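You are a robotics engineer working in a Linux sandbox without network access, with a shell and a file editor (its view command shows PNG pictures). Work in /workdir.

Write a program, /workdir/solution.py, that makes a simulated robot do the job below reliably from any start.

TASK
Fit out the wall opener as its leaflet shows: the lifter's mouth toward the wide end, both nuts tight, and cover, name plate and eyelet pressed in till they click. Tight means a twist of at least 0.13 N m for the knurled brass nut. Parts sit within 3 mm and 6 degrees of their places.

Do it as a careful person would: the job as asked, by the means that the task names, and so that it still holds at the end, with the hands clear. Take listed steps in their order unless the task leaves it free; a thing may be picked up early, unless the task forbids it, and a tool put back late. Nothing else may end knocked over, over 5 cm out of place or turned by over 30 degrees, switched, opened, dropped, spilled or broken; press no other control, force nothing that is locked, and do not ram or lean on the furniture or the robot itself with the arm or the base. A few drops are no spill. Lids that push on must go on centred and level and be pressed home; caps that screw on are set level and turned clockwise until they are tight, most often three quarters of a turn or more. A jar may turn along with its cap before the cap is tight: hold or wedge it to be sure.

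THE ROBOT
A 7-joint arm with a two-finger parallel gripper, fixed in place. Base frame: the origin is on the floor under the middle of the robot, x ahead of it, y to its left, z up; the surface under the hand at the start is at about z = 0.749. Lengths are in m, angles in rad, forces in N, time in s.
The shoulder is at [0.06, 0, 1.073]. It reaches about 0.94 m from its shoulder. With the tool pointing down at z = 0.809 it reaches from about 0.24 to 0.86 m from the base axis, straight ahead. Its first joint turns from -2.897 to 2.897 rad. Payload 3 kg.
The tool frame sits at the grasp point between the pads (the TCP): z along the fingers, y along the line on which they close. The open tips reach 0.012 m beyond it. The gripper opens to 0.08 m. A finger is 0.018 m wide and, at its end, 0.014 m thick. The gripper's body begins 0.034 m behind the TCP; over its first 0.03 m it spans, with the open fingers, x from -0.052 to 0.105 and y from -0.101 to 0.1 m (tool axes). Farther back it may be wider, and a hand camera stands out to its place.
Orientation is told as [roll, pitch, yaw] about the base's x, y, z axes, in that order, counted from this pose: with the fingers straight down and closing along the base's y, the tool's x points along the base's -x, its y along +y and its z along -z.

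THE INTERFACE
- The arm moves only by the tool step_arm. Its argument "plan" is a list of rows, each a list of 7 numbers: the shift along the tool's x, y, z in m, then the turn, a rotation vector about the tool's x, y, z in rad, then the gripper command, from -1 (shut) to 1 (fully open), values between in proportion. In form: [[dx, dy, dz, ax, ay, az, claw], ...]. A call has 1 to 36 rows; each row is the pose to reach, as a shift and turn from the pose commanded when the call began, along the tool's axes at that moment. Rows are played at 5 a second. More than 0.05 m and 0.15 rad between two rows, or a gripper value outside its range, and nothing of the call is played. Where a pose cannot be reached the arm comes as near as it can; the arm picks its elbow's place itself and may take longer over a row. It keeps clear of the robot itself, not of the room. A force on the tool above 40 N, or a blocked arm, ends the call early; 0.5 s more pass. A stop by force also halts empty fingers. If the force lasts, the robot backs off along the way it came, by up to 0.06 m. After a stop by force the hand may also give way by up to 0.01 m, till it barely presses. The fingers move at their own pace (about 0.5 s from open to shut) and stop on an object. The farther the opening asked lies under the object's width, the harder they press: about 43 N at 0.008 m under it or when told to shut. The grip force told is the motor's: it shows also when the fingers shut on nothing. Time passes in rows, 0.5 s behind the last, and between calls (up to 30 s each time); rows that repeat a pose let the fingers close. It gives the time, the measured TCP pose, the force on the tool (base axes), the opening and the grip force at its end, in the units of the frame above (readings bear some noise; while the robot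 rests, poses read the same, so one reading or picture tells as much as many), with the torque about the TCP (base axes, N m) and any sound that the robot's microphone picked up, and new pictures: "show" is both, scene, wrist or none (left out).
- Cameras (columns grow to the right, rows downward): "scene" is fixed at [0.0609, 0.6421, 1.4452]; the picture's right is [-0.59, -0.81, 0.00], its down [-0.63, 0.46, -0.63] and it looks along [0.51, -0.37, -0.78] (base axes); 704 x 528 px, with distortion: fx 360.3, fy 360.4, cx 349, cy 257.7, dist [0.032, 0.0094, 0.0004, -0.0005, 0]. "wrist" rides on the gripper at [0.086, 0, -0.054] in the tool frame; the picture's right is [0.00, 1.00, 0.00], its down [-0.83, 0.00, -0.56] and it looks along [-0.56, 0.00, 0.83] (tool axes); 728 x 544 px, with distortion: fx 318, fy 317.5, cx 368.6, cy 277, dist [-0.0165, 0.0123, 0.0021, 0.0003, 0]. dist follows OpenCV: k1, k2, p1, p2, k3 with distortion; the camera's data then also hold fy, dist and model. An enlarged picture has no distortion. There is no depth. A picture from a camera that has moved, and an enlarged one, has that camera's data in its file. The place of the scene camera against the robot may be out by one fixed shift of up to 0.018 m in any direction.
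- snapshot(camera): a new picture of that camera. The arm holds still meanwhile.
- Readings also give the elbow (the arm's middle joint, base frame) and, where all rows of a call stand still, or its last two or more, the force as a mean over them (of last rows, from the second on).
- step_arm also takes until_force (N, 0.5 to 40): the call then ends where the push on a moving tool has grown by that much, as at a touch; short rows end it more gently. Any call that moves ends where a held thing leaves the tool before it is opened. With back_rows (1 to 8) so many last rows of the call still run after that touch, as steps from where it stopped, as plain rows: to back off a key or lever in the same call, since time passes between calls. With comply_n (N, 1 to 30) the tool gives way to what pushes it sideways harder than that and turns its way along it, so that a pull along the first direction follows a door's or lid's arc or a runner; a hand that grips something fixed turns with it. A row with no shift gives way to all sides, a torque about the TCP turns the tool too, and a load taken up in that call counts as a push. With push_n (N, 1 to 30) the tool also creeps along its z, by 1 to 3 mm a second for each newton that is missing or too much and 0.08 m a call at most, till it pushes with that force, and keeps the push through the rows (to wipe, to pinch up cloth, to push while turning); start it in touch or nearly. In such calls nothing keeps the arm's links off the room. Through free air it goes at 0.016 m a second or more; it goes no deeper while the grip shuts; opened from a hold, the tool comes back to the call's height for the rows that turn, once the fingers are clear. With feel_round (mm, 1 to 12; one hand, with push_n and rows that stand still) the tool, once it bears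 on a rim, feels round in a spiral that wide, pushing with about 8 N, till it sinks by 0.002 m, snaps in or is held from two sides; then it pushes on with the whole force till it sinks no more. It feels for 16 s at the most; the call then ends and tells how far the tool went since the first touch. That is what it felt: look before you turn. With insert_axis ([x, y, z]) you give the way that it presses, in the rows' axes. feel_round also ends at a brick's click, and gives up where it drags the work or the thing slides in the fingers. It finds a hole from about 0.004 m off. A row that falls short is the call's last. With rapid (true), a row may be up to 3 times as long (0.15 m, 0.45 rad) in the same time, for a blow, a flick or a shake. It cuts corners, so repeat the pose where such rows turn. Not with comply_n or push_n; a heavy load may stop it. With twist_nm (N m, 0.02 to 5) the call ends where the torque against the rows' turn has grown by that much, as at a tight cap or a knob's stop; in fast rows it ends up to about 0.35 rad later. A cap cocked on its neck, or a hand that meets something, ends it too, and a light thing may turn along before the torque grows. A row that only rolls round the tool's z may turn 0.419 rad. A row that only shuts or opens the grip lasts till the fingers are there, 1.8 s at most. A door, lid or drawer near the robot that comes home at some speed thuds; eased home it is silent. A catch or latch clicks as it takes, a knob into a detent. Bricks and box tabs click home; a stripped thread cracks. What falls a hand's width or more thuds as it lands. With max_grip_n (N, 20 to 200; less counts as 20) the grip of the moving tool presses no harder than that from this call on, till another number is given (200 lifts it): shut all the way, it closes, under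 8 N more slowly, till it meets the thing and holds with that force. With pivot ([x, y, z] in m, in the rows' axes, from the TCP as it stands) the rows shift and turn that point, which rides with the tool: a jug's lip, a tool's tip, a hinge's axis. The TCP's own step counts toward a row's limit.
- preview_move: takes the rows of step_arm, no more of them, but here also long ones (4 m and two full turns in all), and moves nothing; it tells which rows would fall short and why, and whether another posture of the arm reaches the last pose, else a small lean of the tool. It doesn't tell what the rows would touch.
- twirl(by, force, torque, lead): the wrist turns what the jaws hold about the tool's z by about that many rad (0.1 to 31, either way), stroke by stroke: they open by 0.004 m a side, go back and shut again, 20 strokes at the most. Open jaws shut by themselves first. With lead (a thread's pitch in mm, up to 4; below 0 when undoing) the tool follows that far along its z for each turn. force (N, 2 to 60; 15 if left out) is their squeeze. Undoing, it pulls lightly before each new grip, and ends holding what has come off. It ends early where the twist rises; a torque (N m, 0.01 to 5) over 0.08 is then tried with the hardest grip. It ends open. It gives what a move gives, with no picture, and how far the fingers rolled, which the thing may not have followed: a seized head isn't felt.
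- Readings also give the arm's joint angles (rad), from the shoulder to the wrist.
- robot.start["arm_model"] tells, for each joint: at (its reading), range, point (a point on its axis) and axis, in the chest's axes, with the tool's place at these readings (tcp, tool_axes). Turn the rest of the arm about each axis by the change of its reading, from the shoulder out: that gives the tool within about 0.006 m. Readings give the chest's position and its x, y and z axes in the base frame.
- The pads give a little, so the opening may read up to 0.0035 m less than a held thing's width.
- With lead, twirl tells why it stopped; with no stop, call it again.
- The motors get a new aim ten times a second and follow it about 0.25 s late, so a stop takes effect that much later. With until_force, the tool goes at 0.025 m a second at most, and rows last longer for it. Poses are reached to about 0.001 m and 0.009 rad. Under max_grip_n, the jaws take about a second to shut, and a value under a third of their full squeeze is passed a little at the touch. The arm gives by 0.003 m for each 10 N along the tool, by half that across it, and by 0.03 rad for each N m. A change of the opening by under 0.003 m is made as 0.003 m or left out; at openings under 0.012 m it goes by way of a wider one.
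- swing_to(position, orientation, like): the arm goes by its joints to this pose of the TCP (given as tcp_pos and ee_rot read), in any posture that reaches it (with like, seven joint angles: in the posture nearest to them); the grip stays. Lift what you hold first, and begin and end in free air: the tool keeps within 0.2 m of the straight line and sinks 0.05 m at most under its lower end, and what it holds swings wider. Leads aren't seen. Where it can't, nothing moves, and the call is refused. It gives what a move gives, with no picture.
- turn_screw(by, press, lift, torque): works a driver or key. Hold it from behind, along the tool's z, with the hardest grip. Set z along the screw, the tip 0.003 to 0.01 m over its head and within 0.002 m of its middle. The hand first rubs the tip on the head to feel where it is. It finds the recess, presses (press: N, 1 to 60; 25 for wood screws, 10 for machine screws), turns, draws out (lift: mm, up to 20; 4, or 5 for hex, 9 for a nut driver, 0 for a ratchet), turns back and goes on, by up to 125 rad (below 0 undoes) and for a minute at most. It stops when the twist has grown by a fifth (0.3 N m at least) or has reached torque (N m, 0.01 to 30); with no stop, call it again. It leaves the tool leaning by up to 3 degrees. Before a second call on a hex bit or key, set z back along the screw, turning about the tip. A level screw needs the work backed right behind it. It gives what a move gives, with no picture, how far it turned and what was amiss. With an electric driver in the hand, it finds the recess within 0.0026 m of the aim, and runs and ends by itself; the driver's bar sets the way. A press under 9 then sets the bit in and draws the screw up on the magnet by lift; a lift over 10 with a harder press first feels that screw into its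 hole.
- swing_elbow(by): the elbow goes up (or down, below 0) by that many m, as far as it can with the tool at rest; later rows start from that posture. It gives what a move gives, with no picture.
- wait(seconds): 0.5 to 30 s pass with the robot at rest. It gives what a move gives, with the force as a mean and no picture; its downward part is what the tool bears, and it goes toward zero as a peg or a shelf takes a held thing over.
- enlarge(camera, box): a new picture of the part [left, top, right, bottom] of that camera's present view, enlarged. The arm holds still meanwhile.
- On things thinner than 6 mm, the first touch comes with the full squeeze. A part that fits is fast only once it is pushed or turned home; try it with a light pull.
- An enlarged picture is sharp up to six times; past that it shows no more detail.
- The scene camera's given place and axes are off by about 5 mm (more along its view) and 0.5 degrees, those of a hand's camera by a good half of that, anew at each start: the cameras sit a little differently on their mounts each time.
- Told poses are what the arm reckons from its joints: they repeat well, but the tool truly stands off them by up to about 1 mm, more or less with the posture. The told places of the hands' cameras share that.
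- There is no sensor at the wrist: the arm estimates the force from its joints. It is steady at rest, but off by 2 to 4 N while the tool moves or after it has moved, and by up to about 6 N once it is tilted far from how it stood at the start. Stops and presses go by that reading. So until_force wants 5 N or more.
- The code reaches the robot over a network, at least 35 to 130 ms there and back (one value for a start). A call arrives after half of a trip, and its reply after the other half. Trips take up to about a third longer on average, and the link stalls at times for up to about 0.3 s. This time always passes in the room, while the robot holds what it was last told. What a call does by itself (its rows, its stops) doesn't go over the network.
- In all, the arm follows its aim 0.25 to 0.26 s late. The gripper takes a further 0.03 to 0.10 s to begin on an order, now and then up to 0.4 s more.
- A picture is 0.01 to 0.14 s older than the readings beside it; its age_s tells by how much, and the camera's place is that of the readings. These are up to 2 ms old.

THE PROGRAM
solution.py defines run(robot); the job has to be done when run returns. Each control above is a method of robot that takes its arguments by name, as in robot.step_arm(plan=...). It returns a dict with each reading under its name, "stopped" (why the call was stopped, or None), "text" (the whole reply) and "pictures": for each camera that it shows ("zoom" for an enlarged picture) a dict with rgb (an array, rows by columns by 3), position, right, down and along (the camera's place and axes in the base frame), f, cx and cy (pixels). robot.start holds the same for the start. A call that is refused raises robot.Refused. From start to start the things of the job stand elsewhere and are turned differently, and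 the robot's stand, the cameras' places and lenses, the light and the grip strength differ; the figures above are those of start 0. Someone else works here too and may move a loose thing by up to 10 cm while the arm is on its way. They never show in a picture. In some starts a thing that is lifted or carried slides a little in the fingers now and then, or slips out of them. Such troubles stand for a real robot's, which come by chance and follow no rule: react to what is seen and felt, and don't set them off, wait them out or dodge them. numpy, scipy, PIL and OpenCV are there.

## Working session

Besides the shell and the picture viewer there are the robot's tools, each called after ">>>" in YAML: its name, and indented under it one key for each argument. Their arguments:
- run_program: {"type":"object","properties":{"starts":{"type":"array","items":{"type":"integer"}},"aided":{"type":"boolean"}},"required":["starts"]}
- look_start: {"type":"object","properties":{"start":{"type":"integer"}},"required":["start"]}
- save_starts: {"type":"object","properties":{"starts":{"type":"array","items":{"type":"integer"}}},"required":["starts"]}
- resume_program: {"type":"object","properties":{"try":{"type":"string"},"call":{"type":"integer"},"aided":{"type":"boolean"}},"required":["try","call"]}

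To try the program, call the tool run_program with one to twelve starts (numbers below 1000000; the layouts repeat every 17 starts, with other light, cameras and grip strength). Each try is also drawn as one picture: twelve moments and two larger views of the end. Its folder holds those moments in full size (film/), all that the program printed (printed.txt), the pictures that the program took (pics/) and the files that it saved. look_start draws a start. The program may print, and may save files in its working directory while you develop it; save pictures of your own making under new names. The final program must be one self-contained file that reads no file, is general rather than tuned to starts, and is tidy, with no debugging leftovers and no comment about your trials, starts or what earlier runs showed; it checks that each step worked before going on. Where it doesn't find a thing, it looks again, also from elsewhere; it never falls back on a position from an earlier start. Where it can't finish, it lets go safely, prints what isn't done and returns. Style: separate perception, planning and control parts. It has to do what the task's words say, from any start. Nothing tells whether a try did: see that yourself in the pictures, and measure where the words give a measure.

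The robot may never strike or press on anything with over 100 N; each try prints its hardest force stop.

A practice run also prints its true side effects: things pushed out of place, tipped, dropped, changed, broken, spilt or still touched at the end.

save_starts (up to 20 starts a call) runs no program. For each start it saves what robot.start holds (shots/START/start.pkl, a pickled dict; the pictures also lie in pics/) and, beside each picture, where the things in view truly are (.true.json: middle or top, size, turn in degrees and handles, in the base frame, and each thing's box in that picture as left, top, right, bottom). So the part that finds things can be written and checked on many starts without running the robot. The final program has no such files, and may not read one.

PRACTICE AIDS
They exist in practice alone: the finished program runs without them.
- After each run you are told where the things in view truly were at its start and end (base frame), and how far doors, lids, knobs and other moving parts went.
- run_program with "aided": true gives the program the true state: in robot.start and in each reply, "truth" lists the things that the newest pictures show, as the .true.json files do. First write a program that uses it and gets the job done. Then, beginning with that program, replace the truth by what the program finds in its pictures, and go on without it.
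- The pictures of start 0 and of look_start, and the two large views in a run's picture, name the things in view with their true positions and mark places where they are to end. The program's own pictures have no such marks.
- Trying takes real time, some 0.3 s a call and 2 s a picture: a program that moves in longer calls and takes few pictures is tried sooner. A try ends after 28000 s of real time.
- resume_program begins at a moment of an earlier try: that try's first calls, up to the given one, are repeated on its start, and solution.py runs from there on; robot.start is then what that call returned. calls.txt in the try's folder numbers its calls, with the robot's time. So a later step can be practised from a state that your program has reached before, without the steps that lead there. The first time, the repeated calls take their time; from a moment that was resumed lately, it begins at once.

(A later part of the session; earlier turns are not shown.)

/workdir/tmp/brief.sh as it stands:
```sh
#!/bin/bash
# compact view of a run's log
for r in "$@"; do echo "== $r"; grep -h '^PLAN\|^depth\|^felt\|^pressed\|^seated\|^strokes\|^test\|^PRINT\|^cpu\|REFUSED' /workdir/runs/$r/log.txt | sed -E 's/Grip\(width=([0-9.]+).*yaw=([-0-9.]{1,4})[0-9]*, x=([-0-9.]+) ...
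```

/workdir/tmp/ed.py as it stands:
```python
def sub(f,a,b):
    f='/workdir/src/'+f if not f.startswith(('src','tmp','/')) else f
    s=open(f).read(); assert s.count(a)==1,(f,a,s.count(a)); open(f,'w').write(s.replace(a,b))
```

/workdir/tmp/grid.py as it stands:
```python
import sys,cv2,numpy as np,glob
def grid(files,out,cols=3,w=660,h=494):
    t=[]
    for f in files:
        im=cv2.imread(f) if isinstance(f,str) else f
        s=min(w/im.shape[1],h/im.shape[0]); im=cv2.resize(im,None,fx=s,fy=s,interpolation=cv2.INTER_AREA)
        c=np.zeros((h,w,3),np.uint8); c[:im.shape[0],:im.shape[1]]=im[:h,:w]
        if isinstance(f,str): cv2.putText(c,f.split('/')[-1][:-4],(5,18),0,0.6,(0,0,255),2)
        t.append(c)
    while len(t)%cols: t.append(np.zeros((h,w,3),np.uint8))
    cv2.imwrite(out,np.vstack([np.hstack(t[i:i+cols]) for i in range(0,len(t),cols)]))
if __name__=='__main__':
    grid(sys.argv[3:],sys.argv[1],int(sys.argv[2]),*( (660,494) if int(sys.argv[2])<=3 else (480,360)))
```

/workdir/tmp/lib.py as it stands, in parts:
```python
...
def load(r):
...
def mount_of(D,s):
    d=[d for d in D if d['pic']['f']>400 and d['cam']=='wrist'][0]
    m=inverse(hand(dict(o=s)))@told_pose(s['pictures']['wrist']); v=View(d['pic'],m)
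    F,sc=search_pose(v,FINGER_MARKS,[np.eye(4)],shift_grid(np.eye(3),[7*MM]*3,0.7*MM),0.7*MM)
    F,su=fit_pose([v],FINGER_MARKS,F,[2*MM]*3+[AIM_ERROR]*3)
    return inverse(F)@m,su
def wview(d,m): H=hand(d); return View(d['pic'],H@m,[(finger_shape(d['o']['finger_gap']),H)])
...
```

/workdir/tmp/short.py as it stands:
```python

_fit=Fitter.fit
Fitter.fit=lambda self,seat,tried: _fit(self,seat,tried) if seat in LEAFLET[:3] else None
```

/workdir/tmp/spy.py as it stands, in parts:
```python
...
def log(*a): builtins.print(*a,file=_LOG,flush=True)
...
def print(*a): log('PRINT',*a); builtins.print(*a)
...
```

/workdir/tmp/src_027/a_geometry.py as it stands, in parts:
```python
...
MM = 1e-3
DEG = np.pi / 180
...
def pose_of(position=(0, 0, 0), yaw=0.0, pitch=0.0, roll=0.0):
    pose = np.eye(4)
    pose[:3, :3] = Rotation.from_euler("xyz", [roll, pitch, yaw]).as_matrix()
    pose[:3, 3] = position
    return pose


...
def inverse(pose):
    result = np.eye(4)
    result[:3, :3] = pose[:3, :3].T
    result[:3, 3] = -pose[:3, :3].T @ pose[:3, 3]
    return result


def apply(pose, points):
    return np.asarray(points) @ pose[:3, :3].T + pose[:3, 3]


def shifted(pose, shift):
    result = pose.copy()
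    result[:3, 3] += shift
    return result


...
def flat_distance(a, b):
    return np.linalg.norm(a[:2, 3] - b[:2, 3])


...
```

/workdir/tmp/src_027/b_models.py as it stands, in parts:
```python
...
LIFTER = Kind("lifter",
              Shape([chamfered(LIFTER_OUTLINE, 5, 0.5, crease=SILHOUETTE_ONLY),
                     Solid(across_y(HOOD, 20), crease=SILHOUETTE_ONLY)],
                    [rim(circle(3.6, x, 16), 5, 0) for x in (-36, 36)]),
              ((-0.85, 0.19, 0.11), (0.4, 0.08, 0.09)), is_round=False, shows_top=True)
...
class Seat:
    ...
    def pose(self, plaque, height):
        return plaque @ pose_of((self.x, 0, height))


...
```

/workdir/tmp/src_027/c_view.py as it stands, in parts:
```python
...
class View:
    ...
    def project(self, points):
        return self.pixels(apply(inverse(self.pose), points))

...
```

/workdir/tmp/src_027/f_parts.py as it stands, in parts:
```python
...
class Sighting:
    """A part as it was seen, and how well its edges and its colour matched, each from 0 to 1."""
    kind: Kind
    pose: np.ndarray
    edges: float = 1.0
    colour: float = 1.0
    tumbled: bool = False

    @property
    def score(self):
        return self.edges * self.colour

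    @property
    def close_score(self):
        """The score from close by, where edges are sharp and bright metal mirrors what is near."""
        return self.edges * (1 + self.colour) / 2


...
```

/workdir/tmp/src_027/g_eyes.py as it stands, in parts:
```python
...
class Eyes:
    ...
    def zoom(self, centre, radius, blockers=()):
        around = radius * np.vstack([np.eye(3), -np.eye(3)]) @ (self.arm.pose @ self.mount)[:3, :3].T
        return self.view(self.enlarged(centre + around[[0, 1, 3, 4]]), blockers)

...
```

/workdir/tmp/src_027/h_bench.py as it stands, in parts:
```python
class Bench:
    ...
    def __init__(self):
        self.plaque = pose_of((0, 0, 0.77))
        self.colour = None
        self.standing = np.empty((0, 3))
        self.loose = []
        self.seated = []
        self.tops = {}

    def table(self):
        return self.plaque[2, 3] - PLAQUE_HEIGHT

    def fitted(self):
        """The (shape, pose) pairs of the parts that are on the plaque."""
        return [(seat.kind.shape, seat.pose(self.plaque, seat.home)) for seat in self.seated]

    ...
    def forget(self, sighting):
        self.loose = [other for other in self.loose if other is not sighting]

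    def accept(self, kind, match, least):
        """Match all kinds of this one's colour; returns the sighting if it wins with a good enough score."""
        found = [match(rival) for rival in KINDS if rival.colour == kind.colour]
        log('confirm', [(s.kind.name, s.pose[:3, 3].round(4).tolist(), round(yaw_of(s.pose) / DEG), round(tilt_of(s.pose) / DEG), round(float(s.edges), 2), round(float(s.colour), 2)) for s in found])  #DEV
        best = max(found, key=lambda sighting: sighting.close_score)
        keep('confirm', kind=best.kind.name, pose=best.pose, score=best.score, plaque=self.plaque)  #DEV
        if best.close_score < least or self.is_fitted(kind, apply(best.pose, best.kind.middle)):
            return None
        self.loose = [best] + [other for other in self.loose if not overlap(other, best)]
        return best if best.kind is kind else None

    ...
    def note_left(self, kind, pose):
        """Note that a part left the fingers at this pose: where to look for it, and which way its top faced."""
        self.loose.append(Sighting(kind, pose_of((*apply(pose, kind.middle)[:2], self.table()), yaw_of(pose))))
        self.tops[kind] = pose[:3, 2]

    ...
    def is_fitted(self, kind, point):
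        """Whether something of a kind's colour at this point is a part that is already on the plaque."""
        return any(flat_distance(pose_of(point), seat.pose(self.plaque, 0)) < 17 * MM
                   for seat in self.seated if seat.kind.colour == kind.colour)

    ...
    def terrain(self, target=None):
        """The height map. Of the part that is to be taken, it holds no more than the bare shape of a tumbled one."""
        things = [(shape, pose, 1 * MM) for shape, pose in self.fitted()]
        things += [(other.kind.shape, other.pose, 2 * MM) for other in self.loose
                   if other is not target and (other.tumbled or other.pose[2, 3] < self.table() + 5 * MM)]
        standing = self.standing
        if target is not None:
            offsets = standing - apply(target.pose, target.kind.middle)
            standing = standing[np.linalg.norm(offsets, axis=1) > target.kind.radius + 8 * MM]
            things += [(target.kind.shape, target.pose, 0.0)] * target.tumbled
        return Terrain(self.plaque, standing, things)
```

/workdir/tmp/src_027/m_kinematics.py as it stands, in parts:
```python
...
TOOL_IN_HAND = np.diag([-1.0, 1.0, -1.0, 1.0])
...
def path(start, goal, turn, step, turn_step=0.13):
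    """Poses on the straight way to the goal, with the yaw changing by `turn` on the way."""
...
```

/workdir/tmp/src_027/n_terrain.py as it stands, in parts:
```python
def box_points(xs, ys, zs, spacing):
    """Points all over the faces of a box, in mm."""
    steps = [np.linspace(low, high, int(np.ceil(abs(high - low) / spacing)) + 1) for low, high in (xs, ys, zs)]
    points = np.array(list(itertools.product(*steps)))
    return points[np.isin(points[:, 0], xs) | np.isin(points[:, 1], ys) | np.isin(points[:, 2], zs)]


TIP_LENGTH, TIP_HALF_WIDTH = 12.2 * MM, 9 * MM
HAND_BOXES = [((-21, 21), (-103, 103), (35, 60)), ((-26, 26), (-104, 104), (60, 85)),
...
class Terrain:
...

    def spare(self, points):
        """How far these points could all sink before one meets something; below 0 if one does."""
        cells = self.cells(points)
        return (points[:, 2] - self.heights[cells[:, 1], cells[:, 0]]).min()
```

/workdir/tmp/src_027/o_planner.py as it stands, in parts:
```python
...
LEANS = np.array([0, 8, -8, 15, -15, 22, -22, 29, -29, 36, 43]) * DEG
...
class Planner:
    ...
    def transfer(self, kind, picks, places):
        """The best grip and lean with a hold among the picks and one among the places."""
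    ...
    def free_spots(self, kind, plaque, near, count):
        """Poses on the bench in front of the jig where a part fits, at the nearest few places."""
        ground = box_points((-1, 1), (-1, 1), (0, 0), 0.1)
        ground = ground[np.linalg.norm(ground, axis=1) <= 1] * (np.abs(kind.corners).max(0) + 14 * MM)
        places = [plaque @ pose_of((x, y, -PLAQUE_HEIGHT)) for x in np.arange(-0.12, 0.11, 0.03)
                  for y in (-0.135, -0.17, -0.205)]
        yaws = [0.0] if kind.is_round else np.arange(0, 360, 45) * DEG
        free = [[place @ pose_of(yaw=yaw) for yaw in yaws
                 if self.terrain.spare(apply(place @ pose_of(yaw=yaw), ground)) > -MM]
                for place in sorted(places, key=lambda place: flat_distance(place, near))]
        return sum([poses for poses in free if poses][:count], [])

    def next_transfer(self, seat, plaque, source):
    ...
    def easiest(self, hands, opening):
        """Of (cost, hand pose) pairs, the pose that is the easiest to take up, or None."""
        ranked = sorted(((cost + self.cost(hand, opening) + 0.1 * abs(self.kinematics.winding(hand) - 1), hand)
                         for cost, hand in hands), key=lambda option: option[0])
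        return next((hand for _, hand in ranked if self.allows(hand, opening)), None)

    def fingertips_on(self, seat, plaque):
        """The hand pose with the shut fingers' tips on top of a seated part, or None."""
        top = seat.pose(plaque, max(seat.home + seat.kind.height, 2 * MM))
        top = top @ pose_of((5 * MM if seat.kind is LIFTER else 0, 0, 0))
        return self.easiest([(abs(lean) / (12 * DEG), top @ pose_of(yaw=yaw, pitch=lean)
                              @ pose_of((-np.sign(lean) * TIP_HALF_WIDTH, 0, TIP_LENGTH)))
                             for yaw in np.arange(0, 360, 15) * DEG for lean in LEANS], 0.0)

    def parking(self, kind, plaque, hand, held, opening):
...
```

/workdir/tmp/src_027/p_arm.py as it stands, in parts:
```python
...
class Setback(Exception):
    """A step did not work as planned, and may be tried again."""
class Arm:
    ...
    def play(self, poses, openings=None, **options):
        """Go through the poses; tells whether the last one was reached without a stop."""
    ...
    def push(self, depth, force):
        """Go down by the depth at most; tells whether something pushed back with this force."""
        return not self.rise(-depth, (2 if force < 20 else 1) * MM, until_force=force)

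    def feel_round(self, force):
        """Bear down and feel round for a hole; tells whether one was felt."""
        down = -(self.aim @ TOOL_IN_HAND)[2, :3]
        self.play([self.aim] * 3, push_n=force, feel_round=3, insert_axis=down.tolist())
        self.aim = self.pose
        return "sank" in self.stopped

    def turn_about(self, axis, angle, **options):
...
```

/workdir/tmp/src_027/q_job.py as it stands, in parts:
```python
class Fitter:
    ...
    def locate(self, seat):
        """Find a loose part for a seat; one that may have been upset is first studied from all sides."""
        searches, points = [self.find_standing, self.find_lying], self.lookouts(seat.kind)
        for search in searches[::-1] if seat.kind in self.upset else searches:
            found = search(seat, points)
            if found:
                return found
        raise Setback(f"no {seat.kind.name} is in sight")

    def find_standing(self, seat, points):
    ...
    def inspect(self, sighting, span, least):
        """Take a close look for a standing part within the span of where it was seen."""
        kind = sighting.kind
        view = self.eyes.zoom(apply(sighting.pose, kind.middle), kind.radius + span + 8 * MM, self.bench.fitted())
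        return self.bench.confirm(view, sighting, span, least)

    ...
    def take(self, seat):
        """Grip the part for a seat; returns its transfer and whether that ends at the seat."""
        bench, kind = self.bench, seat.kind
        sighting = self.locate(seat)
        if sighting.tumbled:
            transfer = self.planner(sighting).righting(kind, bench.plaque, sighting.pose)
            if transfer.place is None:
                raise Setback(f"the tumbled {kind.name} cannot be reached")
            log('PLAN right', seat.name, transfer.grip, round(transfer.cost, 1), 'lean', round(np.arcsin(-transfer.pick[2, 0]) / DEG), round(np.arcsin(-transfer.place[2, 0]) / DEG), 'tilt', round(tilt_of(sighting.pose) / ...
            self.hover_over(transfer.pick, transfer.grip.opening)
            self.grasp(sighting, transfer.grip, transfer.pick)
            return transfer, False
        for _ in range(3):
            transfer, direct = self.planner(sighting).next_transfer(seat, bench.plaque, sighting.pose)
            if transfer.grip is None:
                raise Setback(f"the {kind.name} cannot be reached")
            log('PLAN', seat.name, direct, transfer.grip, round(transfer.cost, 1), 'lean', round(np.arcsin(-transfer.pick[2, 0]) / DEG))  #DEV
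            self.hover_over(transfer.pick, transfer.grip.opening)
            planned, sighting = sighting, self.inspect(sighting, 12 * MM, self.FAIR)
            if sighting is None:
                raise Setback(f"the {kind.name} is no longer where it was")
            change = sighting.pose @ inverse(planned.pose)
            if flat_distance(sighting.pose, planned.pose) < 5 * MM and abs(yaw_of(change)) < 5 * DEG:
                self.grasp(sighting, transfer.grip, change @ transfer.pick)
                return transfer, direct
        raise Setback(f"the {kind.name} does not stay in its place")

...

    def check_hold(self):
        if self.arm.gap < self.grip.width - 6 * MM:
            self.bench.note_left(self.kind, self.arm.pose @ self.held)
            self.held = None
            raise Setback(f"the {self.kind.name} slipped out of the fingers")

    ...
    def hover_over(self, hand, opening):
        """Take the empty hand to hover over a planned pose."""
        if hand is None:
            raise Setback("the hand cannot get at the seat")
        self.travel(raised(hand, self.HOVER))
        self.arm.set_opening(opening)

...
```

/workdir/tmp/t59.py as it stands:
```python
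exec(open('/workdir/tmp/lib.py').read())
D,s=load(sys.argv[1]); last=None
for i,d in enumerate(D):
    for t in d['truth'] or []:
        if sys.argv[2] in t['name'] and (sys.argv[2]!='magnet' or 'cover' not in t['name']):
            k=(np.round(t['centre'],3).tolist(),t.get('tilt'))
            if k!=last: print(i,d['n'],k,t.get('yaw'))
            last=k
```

View /workdir/tmp/o.png

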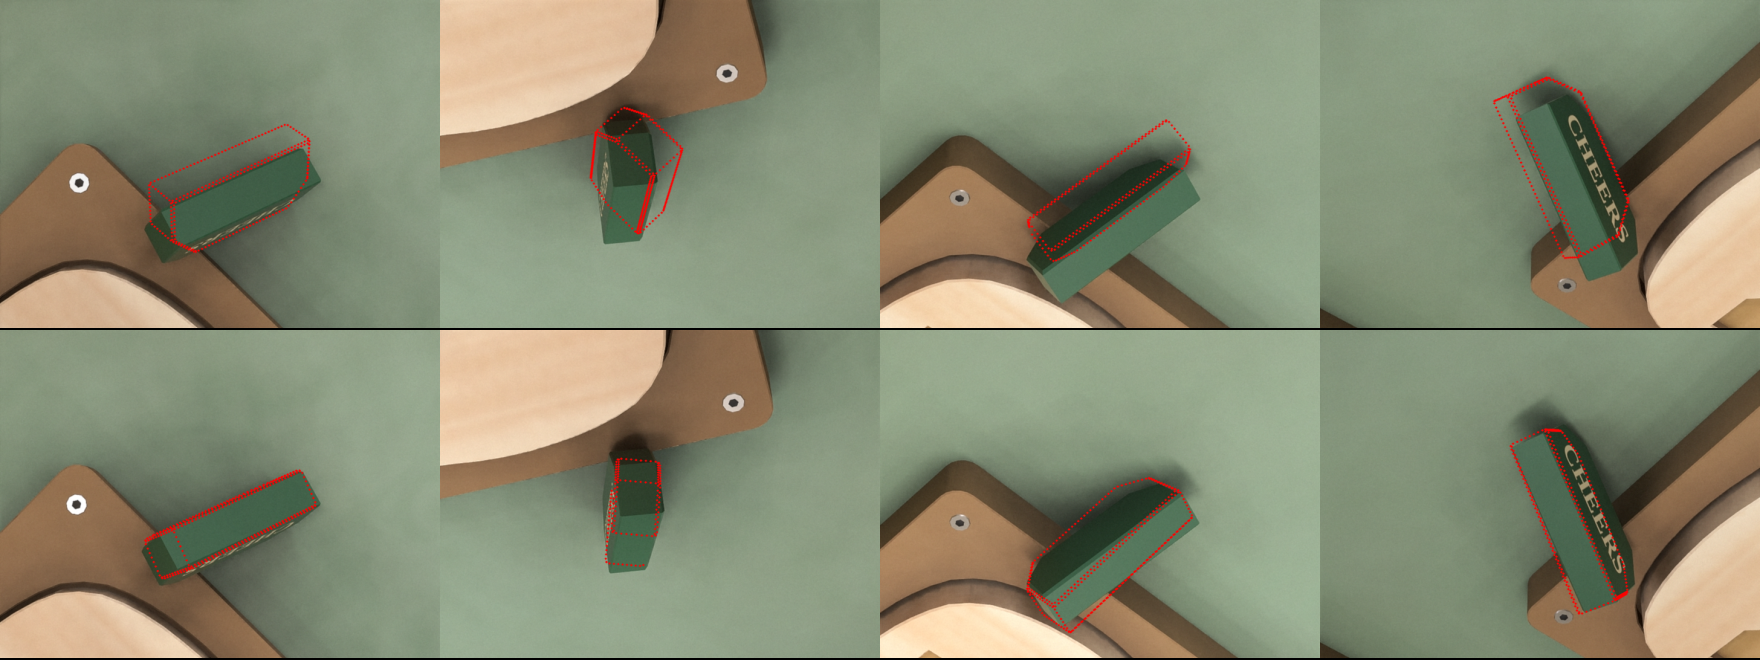

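```bash
cd /workdir && cat > tmp/e1.py <<'EOF'
exec(open('tmp/ed.py').read())
sub('o_planner.py','''for x in np.arange(-0.12, 0.11, 0.03)
                  for y in (-0.135, -0.17, -0.205)]''','''for x in np.arange(-0.18, 0.17, 0.03)
                  for y in (-0.135, -0.17, -0.205, -0.24)]''')
sub('o_planner.py','''        yaws = [0.0] if kind.is_round else np.arange(0, 360, 45) * DEG
        free = [[place @ pose_of(yaw=yaw) for yaw in yaws
                 if self.terrain.spare(apply(place @ pose_of(yaw=yaw), ground)) > -MM]
                for place in sorted(places, key=lambda place: flat_distance(place, near))]
        return sum([poses for poses in free if poses][:count], [])
''','''        yaws = [0.0] if kind.is_round else np.arange(0, 360, 45) * DEG
        free = ([place @ pose_of(yaw=yaw) for yaw in yaws
                 if self.terrain.spare(apply(place @ pose_of(yaw=yaw), ground)) > -MM]
                for place in sorted(places, key=lambda place: flat_distance(place, near)))
        return sum(itertools.islice(filter(None, free), count), [])
''')
sub('o_planner.py','''    def fingertips_on(self, seat, plaque):
        """The hand pose with the shut fingers' tips on top of a seated part, or None."""
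        top = seat.pose(plaque, max(seat.home + seat.kind.height, 2 * MM))
        top = top @ pose_of((5 * MM if seat.kind is LIFTER else 0, 0, 0))
        return self.easiest([(abs(lean) / (12 * DEG), top @ pose_of(yaw=yaw, pitch=lean)
                              @ pose_of((-np.sign(lean) * TIP_HALF_WIDTH, 0, TIP_LENGTH)))
                             for yaw in np.arange(0, 360, 15) * DEG for lean in LEANS], 0.0)
''','''    def fingertips_at(self, point):
        """The hand pose with the shut fingers' tips at a point, or None."""
        return self.easiest([(abs(lean) / (12 * DEG), pose_of(point, yaw, lean)
                              @ pose_of((-np.sign(lean) * TIP_HALF_WIDTH, 0, TIP_LENGTH)))
                             for yaw in np.arange(0, 360, 15) * DEG for lean in LEANS], 0.0)

    def fingertips_on(self, seat, plaque):
        """The hand pose with the shut fingers' tips on top of a seated part, or None."""
        top = seat.pose(plaque, max(seat.home + seat.kind.height, 2 * MM))
        return self.fingertips_at(apply(top, (5 * MM if seat.kind is LIFTER else 0, 0, 0)))

    def way_out(self, kind, plaque, point):
        """A level shift that takes a part at a point away from the plaque, to ground as free as can be."""
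        side = np.sign(apply(inverse(plaque), point)[1]) * plaque[:3, 1]
        shifts = [0.055 * pose_of(yaw=turn * DEG)[:3, :3] @ side for turn in (0, -25, 25, -50, 50, -70, 70)]
        ground = ground_points(kind.radius + 14 * MM) + (*point[:2], self.terrain.table)
        return min(shifts, key=lambda shift: (self.terrain.spares(ground + shift) < -MM).sum())
''')
sub('o_planner.py','''        ground = box_points((-1, 1), (-1, 1), (0, 0), 0.1)
        ground = ground[np.linalg.norm(ground, axis=1) <= 1] * (np.abs(kind.corners).max(0) + 14 * MM)
''','''        ground = ground_points(np.abs(kind.corners).max(0) + 14 * MM)
''')
sub('n_terrain.py','''TIP_LENGTH, TIP_HALF_WIDTH =''','''def ground_points(radii):
    """Points all over a level ellipse about the origin."""
    points = box_points((-1, 1), (-1, 1), (0, 0), 0.1)
    return points[np.linalg.norm(points, axis=1) <= 1] * radii


TIP_LENGTH, TIP_HALF_WIDTH =''')
sub('n_terrain.py','''    def spare(self, points):
        """How far these points could all sink before one meets something; below 0 if one does."""
        cells = self.cells(points)
        return (points[:, 2] - self.heights[cells[:, 1], cells[:, 0]]).min()''','''    def spares(self, points):
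        """How far each point could sink before it meets something; below 0 if it does."""
        cells = self.cells(points)
        return points[:, 2] - self.heights[cells[:, 1], cells[:, 0]]

    def spare(self, points):
        return self.spares(points).min()''')
sub('p_arm.py','''    def feel_round(self, force):
        """Bear down and feel round for a hole; tells whether one was felt."""
        down = -(self.aim @ TOOL_IN_HAND)[2, :3]
        self.play([self.aim] * 3, push_n=force, feel_round=3, insert_axis=down.tolist())
        self.aim = self.pose
        return "sank" in self.stopped
''','''    def bear_down(self, poses, force, **options):
        """Go through the poses, rising or sinking so as to push straight down with this force."""
        down = -(self.aim @ TOOL_IN_HAND)[2, :3]
        self.play(poses, push_n=force, insert_axis=down.tolist(), **options)
        self.aim = self.pose

    def feel_round(self, force):
        """Bear down and feel round for a hole; tells whether one was felt."""
        self.bear_down([self.aim] * 3, force, feel_round=3)
        return "sank" in self.stopped
''')
sub('h_bench.py','''        self.tops = {}
''','''        self.tops = {}
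        self.doubtful = []
''')
sub('h_bench.py','''        if best.close_score < least or self.is_fitted(kind, apply(best.pose, best.kind.middle)):
            return None
''','''        if self.is_fitted(kind, best.middle):
            return None
        if best.close_score < least:
            near = (np.abs(apply(inverse(self.plaque), best.middle)[:2]) < (0.2, 0.28)).all()
            self.doubtful += [best] * bool(near and best.tumbled and best.colour > 0.75)
            return None
''')
sub('h_bench.py','standing - apply(target.pose, target.kind.middle)','standing - target.middle')
sub('f_parts.py','''    @property
    def score(self):''','''    @property
    def middle(self):
        return apply(self.pose, self.kind.middle)

    @property
    def score(self):''')
sub('q_job.py','self.eyes.zoom(apply(sighting.pose, kind.middle), kind.radius + span + 8 * MM, self.bench.fitted())','self.eyes.zoom(sighting.middle, sighting.kind.radius + span + 8 * MM, self.bench.fitted())')
sub('q_job.py','''        kind = sighting.kind
        view = self.eyes.zoom(sighting.middle''','''        view = self.eyes.zoom(sighting.middle''')
sub('q_job.py','''        for search in searches[::-1] if seat.kind in self.upset else searches:
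            found = search(seat, points)
            if found:
                return found
        raise Setback(f"no {seat.kind.name} is in sight")
''','''        self.bench.doubtful = []
        for search in searches[::-1] if seat.kind in self.upset else searches:
            found = search(seat, points)
            if found:
                return found
        if self.bench.doubtful and seat.kind in self.upset:
            self.dislodge(max(self.bench.doubtful, key=lambda sighting: sighting.score))
        raise Setback(f"no {seat.kind.name} can be made out")
''')
sub('q_job.py','''            if transfer.place is None:
                raise Setback(f"the tumbled''','''            if transfer.place is None:
                self.dislodge(sighting)
                raise Setback(f"the tumbled''')
sub('q_job.py','''            if transfer.grip is None:
                raise Setback(f"the {kind.name} cannot be reached")''','''            if transfer.grip is None:
                self.dislodge(sighting)
                raise Setback(f"the {kind.name} cannot be reached")''')
sub('q_job.py','''    def check_hold(self):''','''    def dislodge(self, sighting):
        """Drag a part that cannot be gripped as it lies toward free ground, with the fingertips on top of it."""
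        arm, bench, kind = self.arm, self.bench, sighting.kind
        planner = self.planner(sighting)
        top = np.r_[sighting.middle[:2], apply(sighting.pose, kind.corners)[:, 2].max() + 1 * MM]
        shift = planner.way_out(kind, bench.plaque, top)
        log('PRINT dislodge', kind.name, top.round(3), shift.round(3))  #DEV
        self.hover_over(planner.fingertips_at(top), 0.0)
        if arm.push(self.HOVER + top[2] - bench.table(), 6):
            arm.bear_down(path(arm.aim, shifted(arm.aim, shift), 0.0, 2.5 * MM), 5)
        bench.forget(sighting)
        bench.note_left(kind, shifted(sighting.pose, shift))

    def check_hold(self):''')
sub('q_job.py','raise Setback("the hand cannot get at the seat")','raise Setback("the hand cannot get there")')
EOF
python tmp/e1.py; ./build.sh tmp/vandal.py tmp/short.py; grep -n "note_left" src/*.py
```

```text
src/h_bench.py:114:    def note_left(self, kind, pose):
src/q_job.py:199:        bench.note_left(kind, shifted(sighting.pose, shift))
src/q_job.py:203:            self.bench.note_left(self.kind, self.arm.pose @ self.held)
src/q_job.py:231:        self.bench.note_left(self.kind, self.arm.pose @ self.held)
```

>>> run_program:
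  starts: [12,30,35,20,21,22]
  aided: true

```text
start 12: the program ran to its end; ended at 2177 s after 1040 calls; force stops 1, the hardest at 40 N; side effects: none; picture: runs/029_start12/film.png
truly, at the start (base frame, m): pot magnet middle [0.531, 0.406, 0.745], turned 61.0 degrees; hooded iron lifter middle [0.326, 0.463, 0.752], turned 89.0 degrees; walnut magnet cover middle [0.55, 0.48, 0.748], turned -23.0 degrees; green name plate middle [0.248, 0.454, 0.747], turned 69.0 degrees; brass hanging eyelet middle [0.24, 0.565, 0.748], turned 107.0 degrees; knurled brass nut middle [0.478, 0.506, 0.748], turned 69.0 degrees; knurled brass nut middle [0.472, 0.46, 0.748], turned -39.0 degrees
truly, at the end (base frame, m): hooded iron lifter middle [0.326, 0.463, 0.752], turned 89.0 degrees; walnut magnet cover middle [0.493, 0.63, 0.772], turned 4.0 degrees; green name plate middle [0.562, 0.459, 0.747], turned -53.0 degrees; brass hanging eyelet middle [0.24, 0.565, 0.748], turned 107.0 degrees; knurled brass nut middle [0.478, 0.506, 0.748], turned 69.0 degrees; knurled brass nut middle [0.472, 0.46, 0.748], turned -39.0 degrees; opener plaque middle [0.441, 0.63, 0.766], turned 0.0 degrees; leaflet middle [0.44, 0.899, 0.873], turned 0.0 degrees; caddy end panel middle [0.695, 0.485, 0.808], turned 90.0 degrees; caddy cross divider middle [0.695, 0.665, 0.779], turned 90.0 degrees; caddy end panel middle [0.74, 0.643, 0.808], turned 90.0 degrees; shipping label middle [0.06, 0.655, 0.815], turned 0.0 degrees; caddy cross divider middle [0.74, 0.463, 0.779], turned 90.0 degrees
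truly, parts that move: brown carton right wall turns from 90 (shut) to 0 (open) degrees: 2 at the start, 2 to 2 on the way, 2 at the end; brown carton right bottom flap turns from 90 (shut) to 0 (open) degrees: -0 at the start, -0 to -0 on the way, -0 at the end; brown carton right top flap turns from 90 (shut) to 0 (open) degrees: -0 at the start, -0 to -0 on the way, -0 at the end; brown carton back bottom flap turns from 90 (shut) to 0 (open) degrees: 0 at the start, 0 to 0 on the way, 0 at the end
Setback: the magnet slipped out of the fingers.
Setback: the magnet cannot be reached.
Setback: the cover slipped out of the fingers.
Setback: the name plate slipped out of the fingers.
Setback: the name plate slipped out of the fingers.
Setback: the name plate did not click.
Setback: the name plate did not click.
Setback: the name plate did not click.
Setback: the name plate did not click.
Setback: the name plate is no longer where it was.
Setback: the name plate did not click.
Setback: the name plate did not click.
Not done: name plate, eyelet, lifter, first nut, second nut.

start 30: the program ran to its end; ended at 336 s after 185 calls; force stops 0; side effects: none; picture: runs/029_start30/film.png
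truly, at the start (base frame, m): pot magnet middle [0.412, 0.443, 0.745], turned 53.0 degrees; hooded iron lifter middle [0.513, 0.713, 0.752], turned -2.0 degrees; walnut magnet cover middle [0.365, 0.359, 0.748], turned -34.0 degrees; green name plate middle [0.389, 0.517, 0.747], turned 32.0 degrees; brass hanging eyelet middle [0.457, 0.586, 0.748], turned 90.0 degrees; knurled brass nut middle [0.374, 0.581, 0.748], turned 118.0 degrees; knurled brass nut middle [0.328, 0.519, 0.748], turned -2.0 degrees; caddy end panel middle [0.435, 0.255, 0.808], turned 0.0 degrees; caddy cross divider middle [0.413, 0.21, 0.779], turned 0.0 degrees
truly, at the end (base frame, m): hooded iron lifter middle [0.513, 0.713, 0.752], turned -2.0 degrees; walnut magnet cover middle [0.581, 0.459, 0.772], turned -48.0 degrees; green name plate middle [0.581, 0.403, 0.771], turned -90.0 degrees; brass hanging eyelet middle [0.457, 0.586, 0.748], turned 90.0 degrees; knurled brass nut middle [0.374, 0.581, 0.748], turned 118.0 degrees; knurled brass nut middle [0.328, 0.519, 0.748], turned -2.0 degrees; opener plaque middle [0.58, 0.511, 0.766], turned -90.0 degrees; caddy end panel middle [0.435, 0.255, 0.808], turned 0.0 degrees; caddy cross divider middle [0.615, 0.255, 0.779], turned 0.0 degrees; caddy end panel middle [0.593, 0.21, 0.808], turned 0.0 degrees; leaflet middle [0.851, 0.509, 0.873], turned -90.0 degrees; caddy cross divider middle [0.413, 0.21, 0.779], turned 0.0 degrees; pine slat middle [0.5, 0.166, 0.758], turned -90.0 degrees
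Setback: the magnet slipped out of the fingers.
Setback: the cover slipped out of the fingers.
Setback: the name plate slipped out of the fingers.
The wall opener is fitted out.

start 35: the program ran to its end; ended at 1009 s after 495 calls; force stops 0; side effects: none; picture: runs/029_start35/film.png
truly, at the start (base frame, m): pot magnet middle [0.563, 0.623, 0.745], turned -34.0 degrees; hooded iron lifter middle [0.363, 0.464, 0.752], turned 94.0 degrees; walnut magnet cover middle [0.303, 0.205, 0.748], turned -74.0 degrees; green name plate middle [0.313, 0.357, 0.747], turned -136.0 degrees; brass hanging eyelet middle [0.375, 0.341, 0.748], turned -110.0 degrees; knurled brass nut middle [0.288, 0.267, 0.748], turned 139.0 degrees; knurled brass nut middle [0.383, 0.215, 0.748], turned 27.0 degrees; caddy end panel middle [0.385, 0.155, 0.808], turned 0.0 degrees
truly, at the end (base frame, m): hooded iron lifter middle [0.363, 0.464, 0.752], turned 94.0 degrees; walnut magnet cover middle [0.53, 0.357, 0.772], turned -33.0 degrees; green name plate middle [0.53, 0.301, 0.771], turned -90.0 degrees; brass hanging eyelet middle [0.374, 0.34, 0.748], turned -115.0 degrees; knurled brass nut middle [0.288, 0.267, 0.748], turned 139.0 degrees; knurled brass nut middle [0.383, 0.215, 0.748], turned 27.0 degrees; opener plaque middle [0.53, 0.409, 0.766], turned -90.0 degrees; caddy end panel middle [0.385, 0.155, 0.808], turned 0.0 degrees; caddy cross divider middle [0.565, 0.155, 0.779], turned 0.0 degrees; caddy end panel middle [0.543, 0.11, 0.808], turned 0.0 degrees; leaflet middle [0.801, 0.411, 0.873], turned -91.0 degrees; caddy cross divider middle [0.363, 0.11, 0.779], turned 0.0 degrees; pine slat middle [0.45, 0.066, 0.758], turned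 -90.0 degrees
truly, parts that move: brown carton right top flap turns from 90 (shut) to 0 (open) degrees: -0 at the start, -0 to -0 on the way, -0 at the end; brown carton right wall turns from 90 (shut) to 0 (open) degrees: 2 at the start, 2 to 2 on the way, 2 at the end
Setback: the magnet slipped out of the fingers.
Setback: the cover slipped out of the fingers.
Setback: the cover did not click.
Setback: the fingers did not close on the cover.
Setback: the name plate slipped out of the fingers.
Setback: the name plate did not click.
The wall opener is fitted out.

start 20: the program ran to its end; ended at 635 s after 329 calls; force stops 0; side effects: none; picture: runs/029_start20/film.png
truly, at the start (base frame, m): pot magnet middle [0.507, 0.27, 0.745], turned -89.0 degrees; hooded iron lifter middle [0.459, 0.665, 0.752], turned -120.0 degrees; walnut magnet cover middle [0.49, 0.457, 0.748], turned 90.0 degrees; green name plate middle [0.456, 0.351, 0.747], turned -168.0 degrees; brass hanging eyelet middle [0.476, 0.578, 0.748], turned 47.0 degrees; knurled brass nut middle [0.426, 0.573, 0.748], turned -95.0 degrees; knurled brass nut middle [0.395, 0.322, 0.748], turned -36.0 degrees; caddy cross divider middle [0.463, 0.16, 0.779], turned 0.0 degrees; caddy end panel middle [0.485, 0.205, 0.808], turned 0.0 degrees; walnut slat middle [0.55, 0.003, 0.758], turned -90.0 degrees; pine slat middle [0.55, 0.04, 0.758], turned -90.0 degrees; walnut slat middle [0.55, -0.035, 0.758], turned -90.0 degrees; pine slat middle [0.55, 0.078, 0.758], turned -90.0 degrees; pine slat middle [0.55, -0.072, 0.758], turned -90.0 degrees; pine slat middle [0.55, 0.115, 0.758], turned -90.0 degrees; caddy end panel middle [0.643, 0.16, 0.808], turned 0.0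 degrees
truly, at the end (base frame, m): hooded iron lifter middle [0.459, 0.665, 0.752], turned -120.0 degrees; walnut magnet cover middle [0.631, 0.408, 0.772], turned -134.0 degrees; green name plate middle [0.631, 0.352, 0.771], turned -90.0 degrees; brass hanging eyelet middle [0.476, 0.578, 0.748], turned 47.0 degrees; knurled brass nut middle [0.426, 0.573, 0.748], turned -95.0 degrees; knurled brass nut middle [0.395, 0.322, 0.748], turned -36.0 degrees; opener plaque middle [0.631, 0.46, 0.766], turned -90.0 degrees; caddy end panel middle [0.485, 0.205, 0.808], turned 0.0 degrees; caddy cross divider middle [0.665, 0.205, 0.779], turned 0.0 degrees; caddy end panel middle [0.643, 0.16, 0.808], turned 0.0 degrees; leaflet middle [0.923, 0.467, 0.873], turned -89.0 degrees; caddy cross divider middle [0.463, 0.16, 0.779], turned 0.0 degrees; pine slat middle [0.55, 0.115, 0.758], turned -90.0 degrees
Setback: the magnet slipped out of the fingers.
Setback: the cover slipped out of the fingers.
Setback: the cover did not click.
Setback: the name plate slipped out of the fingers.
The wall opener is fitted out.

start 21: the program ran to its end; ended at 709 s after 382 calls; force stops 0; side effects: none; picture: runs/029_start21/film.png
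truly, at the start (base frame, m): pot magnet middle [0.553, 0.342, 0.745], turned 153.0 degrees; hooded iron lifter middle [0.366, 0.555, 0.752], turned -90.0 degrees; walnut magnet cover middle [0.546, 0.42, 0.748], turned -163.0 degrees; green name plate middle [0.44, 0.4, 0.747], turned -135.0 degrees; brass hanging eyelet middle [0.441, 0.67, 0.748], turned -147.0 degrees; knurled brass nut middle [0.46, 0.483, 0.748], turned 150.0 degrees; knurled brass nut middle [0.629, 0.349, 0.748], turned 80.0 degrees; blue fixings pack middle [0.251, 0.647, 0.755], turned -50.0 degrees; round balm tin middle [0.191, 0.707, 0.754], turned -45.0 degrees
truly, at the end (base frame, m): hooded iron lifter middle [0.366, 0.555, 0.752], turned -90.0 degrees; walnut magnet cover middle [0.652, 0.521, 0.772], turned 135.0 degrees; green name plate middle [0.691, 0.481, 0.771], turned -45.0 degrees; brass hanging eyelet middle [0.441, 0.67, 0.748], turned -147.0 degrees; knurled brass nut middle [0.46, 0.483, 0.748], turned 150.0 degrees; knurled brass nut middle [0.629, 0.349, 0.748], turned 80.0 degrees; opener plaque middle [0.615, 0.558, 0.766], turned -45.0 degrees; caddy end panel middle [0.693, 0.276, 0.808], turned 45.0 degrees; leaflet middle [0.805, 0.749, 0.873], turned -45.0 degrees; caddy cross divider middle [0.82, 0.403, 0.779], turned 45.0 degrees; caddy end panel middle [0.837, 0.356, 0.808], turned 45.0 degrees; caddy cross divider middle [0.709, 0.228, 0.779], turned 45.0 degrees
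truly, parts that move: brown carton right bottom flap turns from 90 (shut) to 0 (open) degrees: -0 at the start, -0 to -0 on the way, -0 at the end
Setback: the magnet slipped out of the fingers.
Setback: the cover slipped out of the fingers.
Setback: the cover slipped out of the fingers.
Setback: the cover slipped out of the fingers.
Setback: the name plate is no longer where it was.
Setback: the name plate slipped out of the fingers.
Setback: the name plate slipped out of the fingers.
The wall opener is fitted out.

start 22: the program ran to its end; ended at 561 s after 305 calls; force stops 0; side effects: none; picture: runs/029_start22/film.png
truly, at the start (base frame, m): pot magnet middle [0.306, 0.406, 0.745], turned -86.0 degrees; hooded iron lifter middle [0.304, 0.52, 0.752], turned -65.0 degrees; walnut magnet cover middle [0.31, 0.348, 0.748], turned 126.0 degrees; green name plate middle [0.352, 0.626, 0.747], turned -55.0 degrees; brass hanging eyelet middle [0.388, 0.465, 0.748], turned 23.0 degrees; knurled brass nut middle [0.367, 0.412, 0.748], turned 69.0 degrees; knurled brass nut middle [0.395, 0.369, 0.748], turned -157.0 degrees; caddy end panel middle [0.385, 0.255, 0.808], turned 0.0 degrees; caddy cross divider middle [0.363, 0.21, 0.779], turned 0.0 degrees
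truly, at the end (base frame, m): hooded iron lifter middle [0.304, 0.52, 0.752], turned -65.0 degrees; walnut magnet cover middle [0.53, 0.458, 0.772], turned 117.0 degrees; green name plate middle [0.53, 0.402, 0.771], turned -90.0 degrees; brass hanging eyelet middle [0.388, 0.464, 0.748], turned 23.0 degrees; knurled brass nut middle [0.367, 0.412, 0.748], turned 69.0 degrees; knurled brass nut middle [0.395, 0.369, 0.748], turned -157.0 degrees; opener plaque middle [0.53, 0.51, 0.766], turned -90.0 degrees; caddy end panel middle [0.385, 0.255, 0.808], turned 0.0 degrees; caddy cross divider middle [0.565, 0.255, 0.779], turned 0.0 degrees; leaflet middle [0.789, 0.514, 0.873], turned -89.0 degrees; caddy end panel middle [0.543, 0.21, 0.808], turned 0.0 degrees; caddy cross divider middle [0.363, 0.21, 0.779], turned 0.0 degrees; pine slat middle [0.45, 0.165, 0.758], turned -90.0 degrees
Setback: the magnet is no longer where it was.
Setback: the magnet slipped out of the fingers.
Setback: the cover slipped out of the fingers.
Setback: the name plate slipped out of the fingers.
The wall opener is fitted out.
```

```bash
cd /workdir && grep -A6 "PRINT dislodge" runs/029_start12/log.txt | cut -c1-220; python tmp/t59.py 029_start12 magnet | head -n 5; python tmp/t59.py 029_start12 plate | tr '\n' ';' | cut -c1-2500; echo; tmp/brief.sh 029_start12 | sed 's/test //g' | grep "name plate" | cut -c1-330 | head -n 24
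```

```text
PRINT dislodge magnet [0.505 0.522 0.751] [-0.    -0.055  0.   ]
   #55 swing 0  103.0 [0.5051, 0.5216, 0.9407] [-1.00e-01  2.00e-01  1.05e+02] F [-0.1 -0.5  0.3] Tz 0.11 0.0799 0.1 [ 0.9  0.6  0.   1.6 -0.   1.  -1. ]  
   #56 step_ 5  104.5 [0.5048, 0.5222, 0.8037] [ 1.000e-01 -2.000e-01  1.049e+02] F [ 0.  -1.2 -1.2] Tz 0.12 0.0799 0.1   
   #57 step_ 2 {'max_grip_n': 200} 105.9 [0.5047, 0.5222, 0.8036] [ 1.000e-01 -2.000e-01  1.049e+02] F [-0.1 -1.  -1.3] Tz 0.12 0.0 18.3   
   #58 step_ 27 {'until_force': 6} 111.1 [0.5049, 0.5225, 0.7618] [ 1.000e-01 -2.000e-01  1.049e+02] F [ 0.5 -0.2  3. ] Tz 0.14 0.0 18.9 [ 0.9  0.9 -0.   1.6  0.   0.7 -1. ] stopped in row 23: the force on the tool chang
   #59 step_ 23 {'push_n': 5, 'insert_axis': [-0.0, -0.0, 1.0]} 116.3 [0.5045, 0.4678, 0.7617] [-1.00e-01 -3.00e-01  1.05e+02] F [1.9 2.8 4.5] Tz -0.02 0.0 18.4 [ 0.8  0.8  0.   1.8  0.   0.6 -1. ]  
PRINT Setback: the magnet cannot be reached.
0 1 ([0.531, 0.406, 0.745], 0) 61.0
14 43 ([0.505, 0.522, 0.745], 180) -66.0
20 65 ([0.505, 0.468, 0.745], 180) -66.0
37 110 ([0.492, 0.631, 0.786], 180) -54.0
38 115 ([0.492, 0.63, 0.759], 180) -54.0
0 1 ([0.248, 0.454, 0.747], 0) 69.0;58 198 ([0.553, 0.525, 0.759], 24) -12.0;64 222 ([0.58, 0.486, 0.747], 180) 171.0;80 263 ([0.55, 0.632, 0.784], 174) 0.0;81 265 ([0.548, 0.63, 0.788], 180) 0.0;82 272 ([0.549, 0.631, 0.771], 180) 0.0;84 302 ([0.562, 0.461, 0.747], 180) -45.0;90 327 ([0.54, 0.424, 0.747], 0) 36.0;99 357 ([0.5, 0.389, 0.753], 90) -177.0;104 380 ([0.444, 0.39, 0.747], 180) 1.0;110 397 ([0.549, 0.632, 0.788], 180) 1.0;111 405 ([0.549, 0.629, 0.771], 180) 0.0;113 436 ([0.561, 0.46, 0.747], 180) -45.0;119 461 ([0.536, 0.416, 0.747], 0) 44.0;128 491 ([0.59, 0.39, 0.753], 90) -180.0;133 513 ([0.528, 0.422, 0.747], 180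) 46.0;139 530 ([0.549, 0.63, 0.786], 179) 0.0;140 538 ([0.547, 0.629, 0.771], 180) 0.0;141 548 ([0.548, 0.63, 0.771], 180) 0.0;142 567 ([0.562, 0.461, 0.747], 180) -45.0;157 612 ([0.533, 0.418, 0.747], 0) 45.0;166 642 ([0.589, 0.391, 0.753], 90) -180.0;171 665 ([0.589, 0.459, 0.747], 180) 46.0;177 682 ([0.548, 0.631, 0.788], 180) 0.0;178 689 ([0.549, 0.631, 0.771], 180) 0.0;180 720 ([0.562, 0.461, 0.747], 180) -45.0;186 746 ([0.534, 0.419, 0.747], 0) 45.0;195 776 ([0.589, 0.392, 0.753], 90) 133.0;200 798 ([0.53, 0.423, 0.747], 180) 47.0;221 853 ([0.548, 0.632, 0.785], 178) 1.0;222 855 ([0.547, 0.63, 0.788], 178) 1.0;223 863 ([0.548, 0.629, 0.771], 180) 0.0;224 873 ([0.549, 0.63, 0.771], 180) 0.0;225 892 ([0.561, 0.461, 0.747], 180) -45.0;240 937 ([0.533, 0.421, 0.747], 0) 45.0;249 967 ([0.592, 0.392, 0.753], 90) -167.0;254 989 ([0.559, 0.461, 0.747], 180) 0.0;260 1006 ([0.548, 0.631, 0.788], 179) 1.0;261 1014 ([0.549, 0.63, 0.771], 180) 0.0;263 1040 ([0.562, 0.459, 0.747], 180) -53.0;

PLAN name plate True w0.026000000000000002 yaw1.57 x0.0 y0.0 p0.011 2.4 lean -15;PRINT drop name plate 0.11 -0.072;PRINT Setback: the name plate slipped out of the fingers.;seated [0.1 0.1 -2.1 -15.2 -0.3 -1.9] 0.35 0.57 0.02;
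PLAN right name plate w0.026000000000000002 yaw1.57 x0.0 y0.0 p0.011 15.6 lean -8 15 tilt 24 0;PRINT Setback: the name plate slipped out of the fingers.;seated [-0. 0.1 -1. -23.6 -19.5 -4.9] 0.37 0.53 0.02;
PLAN name plate True w0.06 yaw3.14 x0.003 y0.0 p0.011 3.2 lean 15;depth -5.4 0;pressed 18 785.0 0;pressed 32 782.5 0;seated [-0.1 0.4 -0.5 -2.5 -0.1 1.8] 0.67 0.71 0.93;pressed 18 791.9 0;pressed 32 792.1 0;seated [0.4 -0.2 0.4 -19.8 -2.2 -1.8] 0.6 0.61 0.93;PRINT Setback: the name plate did not click.;seated [0.1 0.1 -2.2 -12.5
PLAN right name plate w0.026000000000000002 yaw1.57 x0.0 y0.0 p0.011 74.8 lean -29 50 tilt 180 101;
PLAN right name plate w0.06 yaw3.14 x0.003 y0.0 p0.011 73.4 lean -29 50 tilt 180 101;
PLAN right name plate w0.06 yaw3.14 x0.003 y0.0 p0.011 15.4 lean -22 50 tilt 90 18;
PLAN name plate True w0.026000000000000002 yaw1.57 x0.0 y0.0 p0.011 2.3 lean -15;depth 0.0 0;felt True -5.3 0;pressed 18 785.4 0;pressed 32 783.2 0;seated [0.5 -0.1 -0.4 -10.4 1.9 -2.9] 0.55 0.63 1.0;pressed 18 792.0 0;pressed 32 792.0 0;seated [0.4 -0.7 0.2 -17.8 -0.4 -5.1] 0.56 0.62 1.0;PRINT Setback: the name plate did not cl
PLAN right name plate w0.026000000000000002 yaw1.57 x0.0 y0.0 p0.011 74.9 lean -29 50 tilt 180 101;
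PLAN right name plate w0.06 yaw3.14 x0.003 y0.0 p0.011 73.4 lean -29 50 tilt 180 101;
PLAN right name plate w0.06 yaw0 x0.003 y0.0 p0.011 31.5 lean 22 -33 tilt 90 35;
PLAN name plate True w0.026000000000000002 yaw1.57 x0.0 y0.0 p0.011 2.4 lean -15;depth -1.6 0;felt True -7.0 0;pressed 18 785.4 0;pressed 32 783.3 0;seated [0.3 0.2 -0.7 0.9 1.8 2.6] 0.7 0.61 1.0;pressed 18 792.1 0;pressed 32 792.1 0;seated [0.3 -0.6 0.4 -20.4 -2.2 -2.9] 0.59 0.6 1.0;PRINT Setback: the name plate did not click.;
PLAN right name plate w0.026000000000000002 yaw1.57 x0.0 y0.0 p0.011 74.9 lean -29 50 tilt 180 101;
PLAN right name plate w0.06 yaw3.14 x0.003 y0.0 p0.011 73.4 lean -29 50 tilt 180 101;
PLAN right name plate w0.06 yaw0 x0.003 y0.0 p0.011 32.0 lean 15 -33 tilt 90 42;
PLAN name plate True w0.06 yaw0 x0.003 y0.0 p0.011 3.6 lean -15;depth -5.1 0;pressed 18 785.7 0;pressed 32 783.2 0;seated [-0.1 0.1 0.1 -2.7 22.9 -1.3] 0.61 0.6 1.0;pressed 18 792.1 0;pressed 32 792.2 0;seated [0.4 -0.2 0.4 -20.4 0.9 -2.3] 0.56 0.57 1.0;PRINT Setback: the name plate did not click.;seated [0.2 0.2 -2.3 -19.7 1.8 
PLAN right name plate w0.026000000000000002 yaw1.57 x0.0 y0.0 p0.011 74.9 lean -29 50 tilt 180 101;
PLAN right name plate w0.06 yaw3.14 x0.003 y0.0 p0.011 73.4 lean -29 50 tilt 180 101;
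PLAN right name plate w0.06 yaw0 x0.003 y0.0 p0.011 31.4 lean 22 -33 tilt 90 35;
PLAN name plate True w0.026000000000000002 yaw1.57 x0.0 y0.0 p0.011 2.4 lean -15;PRINT Setback: the name plate is no longer where it was.;seated [0.3 -0.1 -3.8 -60.7 -10.9 -12.5] 0.35 0.55 0.02;
PLAN name plate True w0.026000000000000002 yaw1.57 x0.0 y0.0 p0.011 2.4 lean -15;depth -2.7 0;felt True -8.7 0;pressed 18 786.2 0;pressed 32 783.4 0;seated [0.6 0.3 -0.7 -7.2 0.5 -1.1] 0.48 0.6 1.0;pressed 18 792.0 0;pressed 32 792.0 0;seated [0.3 -0.6 0. -15.9 2.3 -3.9] 0.59 0.6 1.0;PRINT Setback: the name plate did not click.;
PLAN right name plate w0.026000000000000002 yaw1.57 x0.0 y0.0 p0.011 74.9 lean -29 50 tilt 180 101;
PLAN right name plate w0.06 yaw3.14 x0.003 y0.0 p0.011 73.4 lean -29 50 tilt 180 101;
PLAN right name plate w0.06 yaw0 x-0.002 y0.0 p0.011 29.7 lean 22 -33 tilt 90 35;
PLAN name plate True w0.026000000000000002 yaw1.57 x0.0 y0.0 p0.011 2.3 lean -15;depth -0.3 0;felt True -6.5 0;pressed 18 784.8 0;pressed 32 783.1 0;seated [0.4 0.5 -0.8 -6.5 -1.2 4.4] 0.62 0.63 1.0;pressed 18 792.2 0;pressed 32 792.3 0;seated [0.4 -0.1 -0.1 -17.9 4.8 -0.6] 0.58 0.63 1.0;PRINT Setback: the name plate did not cli
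```

```bash
cd /workdir && cat > tmp/t60.py <<'EOF'
exec(open('/workdir/tmp/lib.py').read())
D,s=load('029_start12'); m,su=mount_of(D,s); ims=[]
def crop(i,name,r):
    d=D[i]; v=wview(d,m); t=[t for t in d['truth'] if t['name']==name][0]
    c=np.array(t['centre']); px=v.project(c[None])[0]; R=r*v.focal[0]/apply(inverse(v.pose),c)[2]
    M=np.array([[150/R,0,150-px[0]*150/R],[0,150/R,150-px[1]*150/R]])
    im=cv2.warpAffine(v.rgb[...,::-1],M,(300,300),flags=cv2.INTER_CUBIC); cv2.putText(im,f"{i} tilt {t['tilt']}",(4,16),0,0.55,(0,255,255),1); return im
for i in (12,13,17,18,19,36):
    try: ims.append(crop(i,'pot magnet',0.018))
    except Exception as e: print(i,e)
grid(ims,'tmp/o.png',6,300,300)
EOF
python tmp/t60.py
```

```text
(no output)
```

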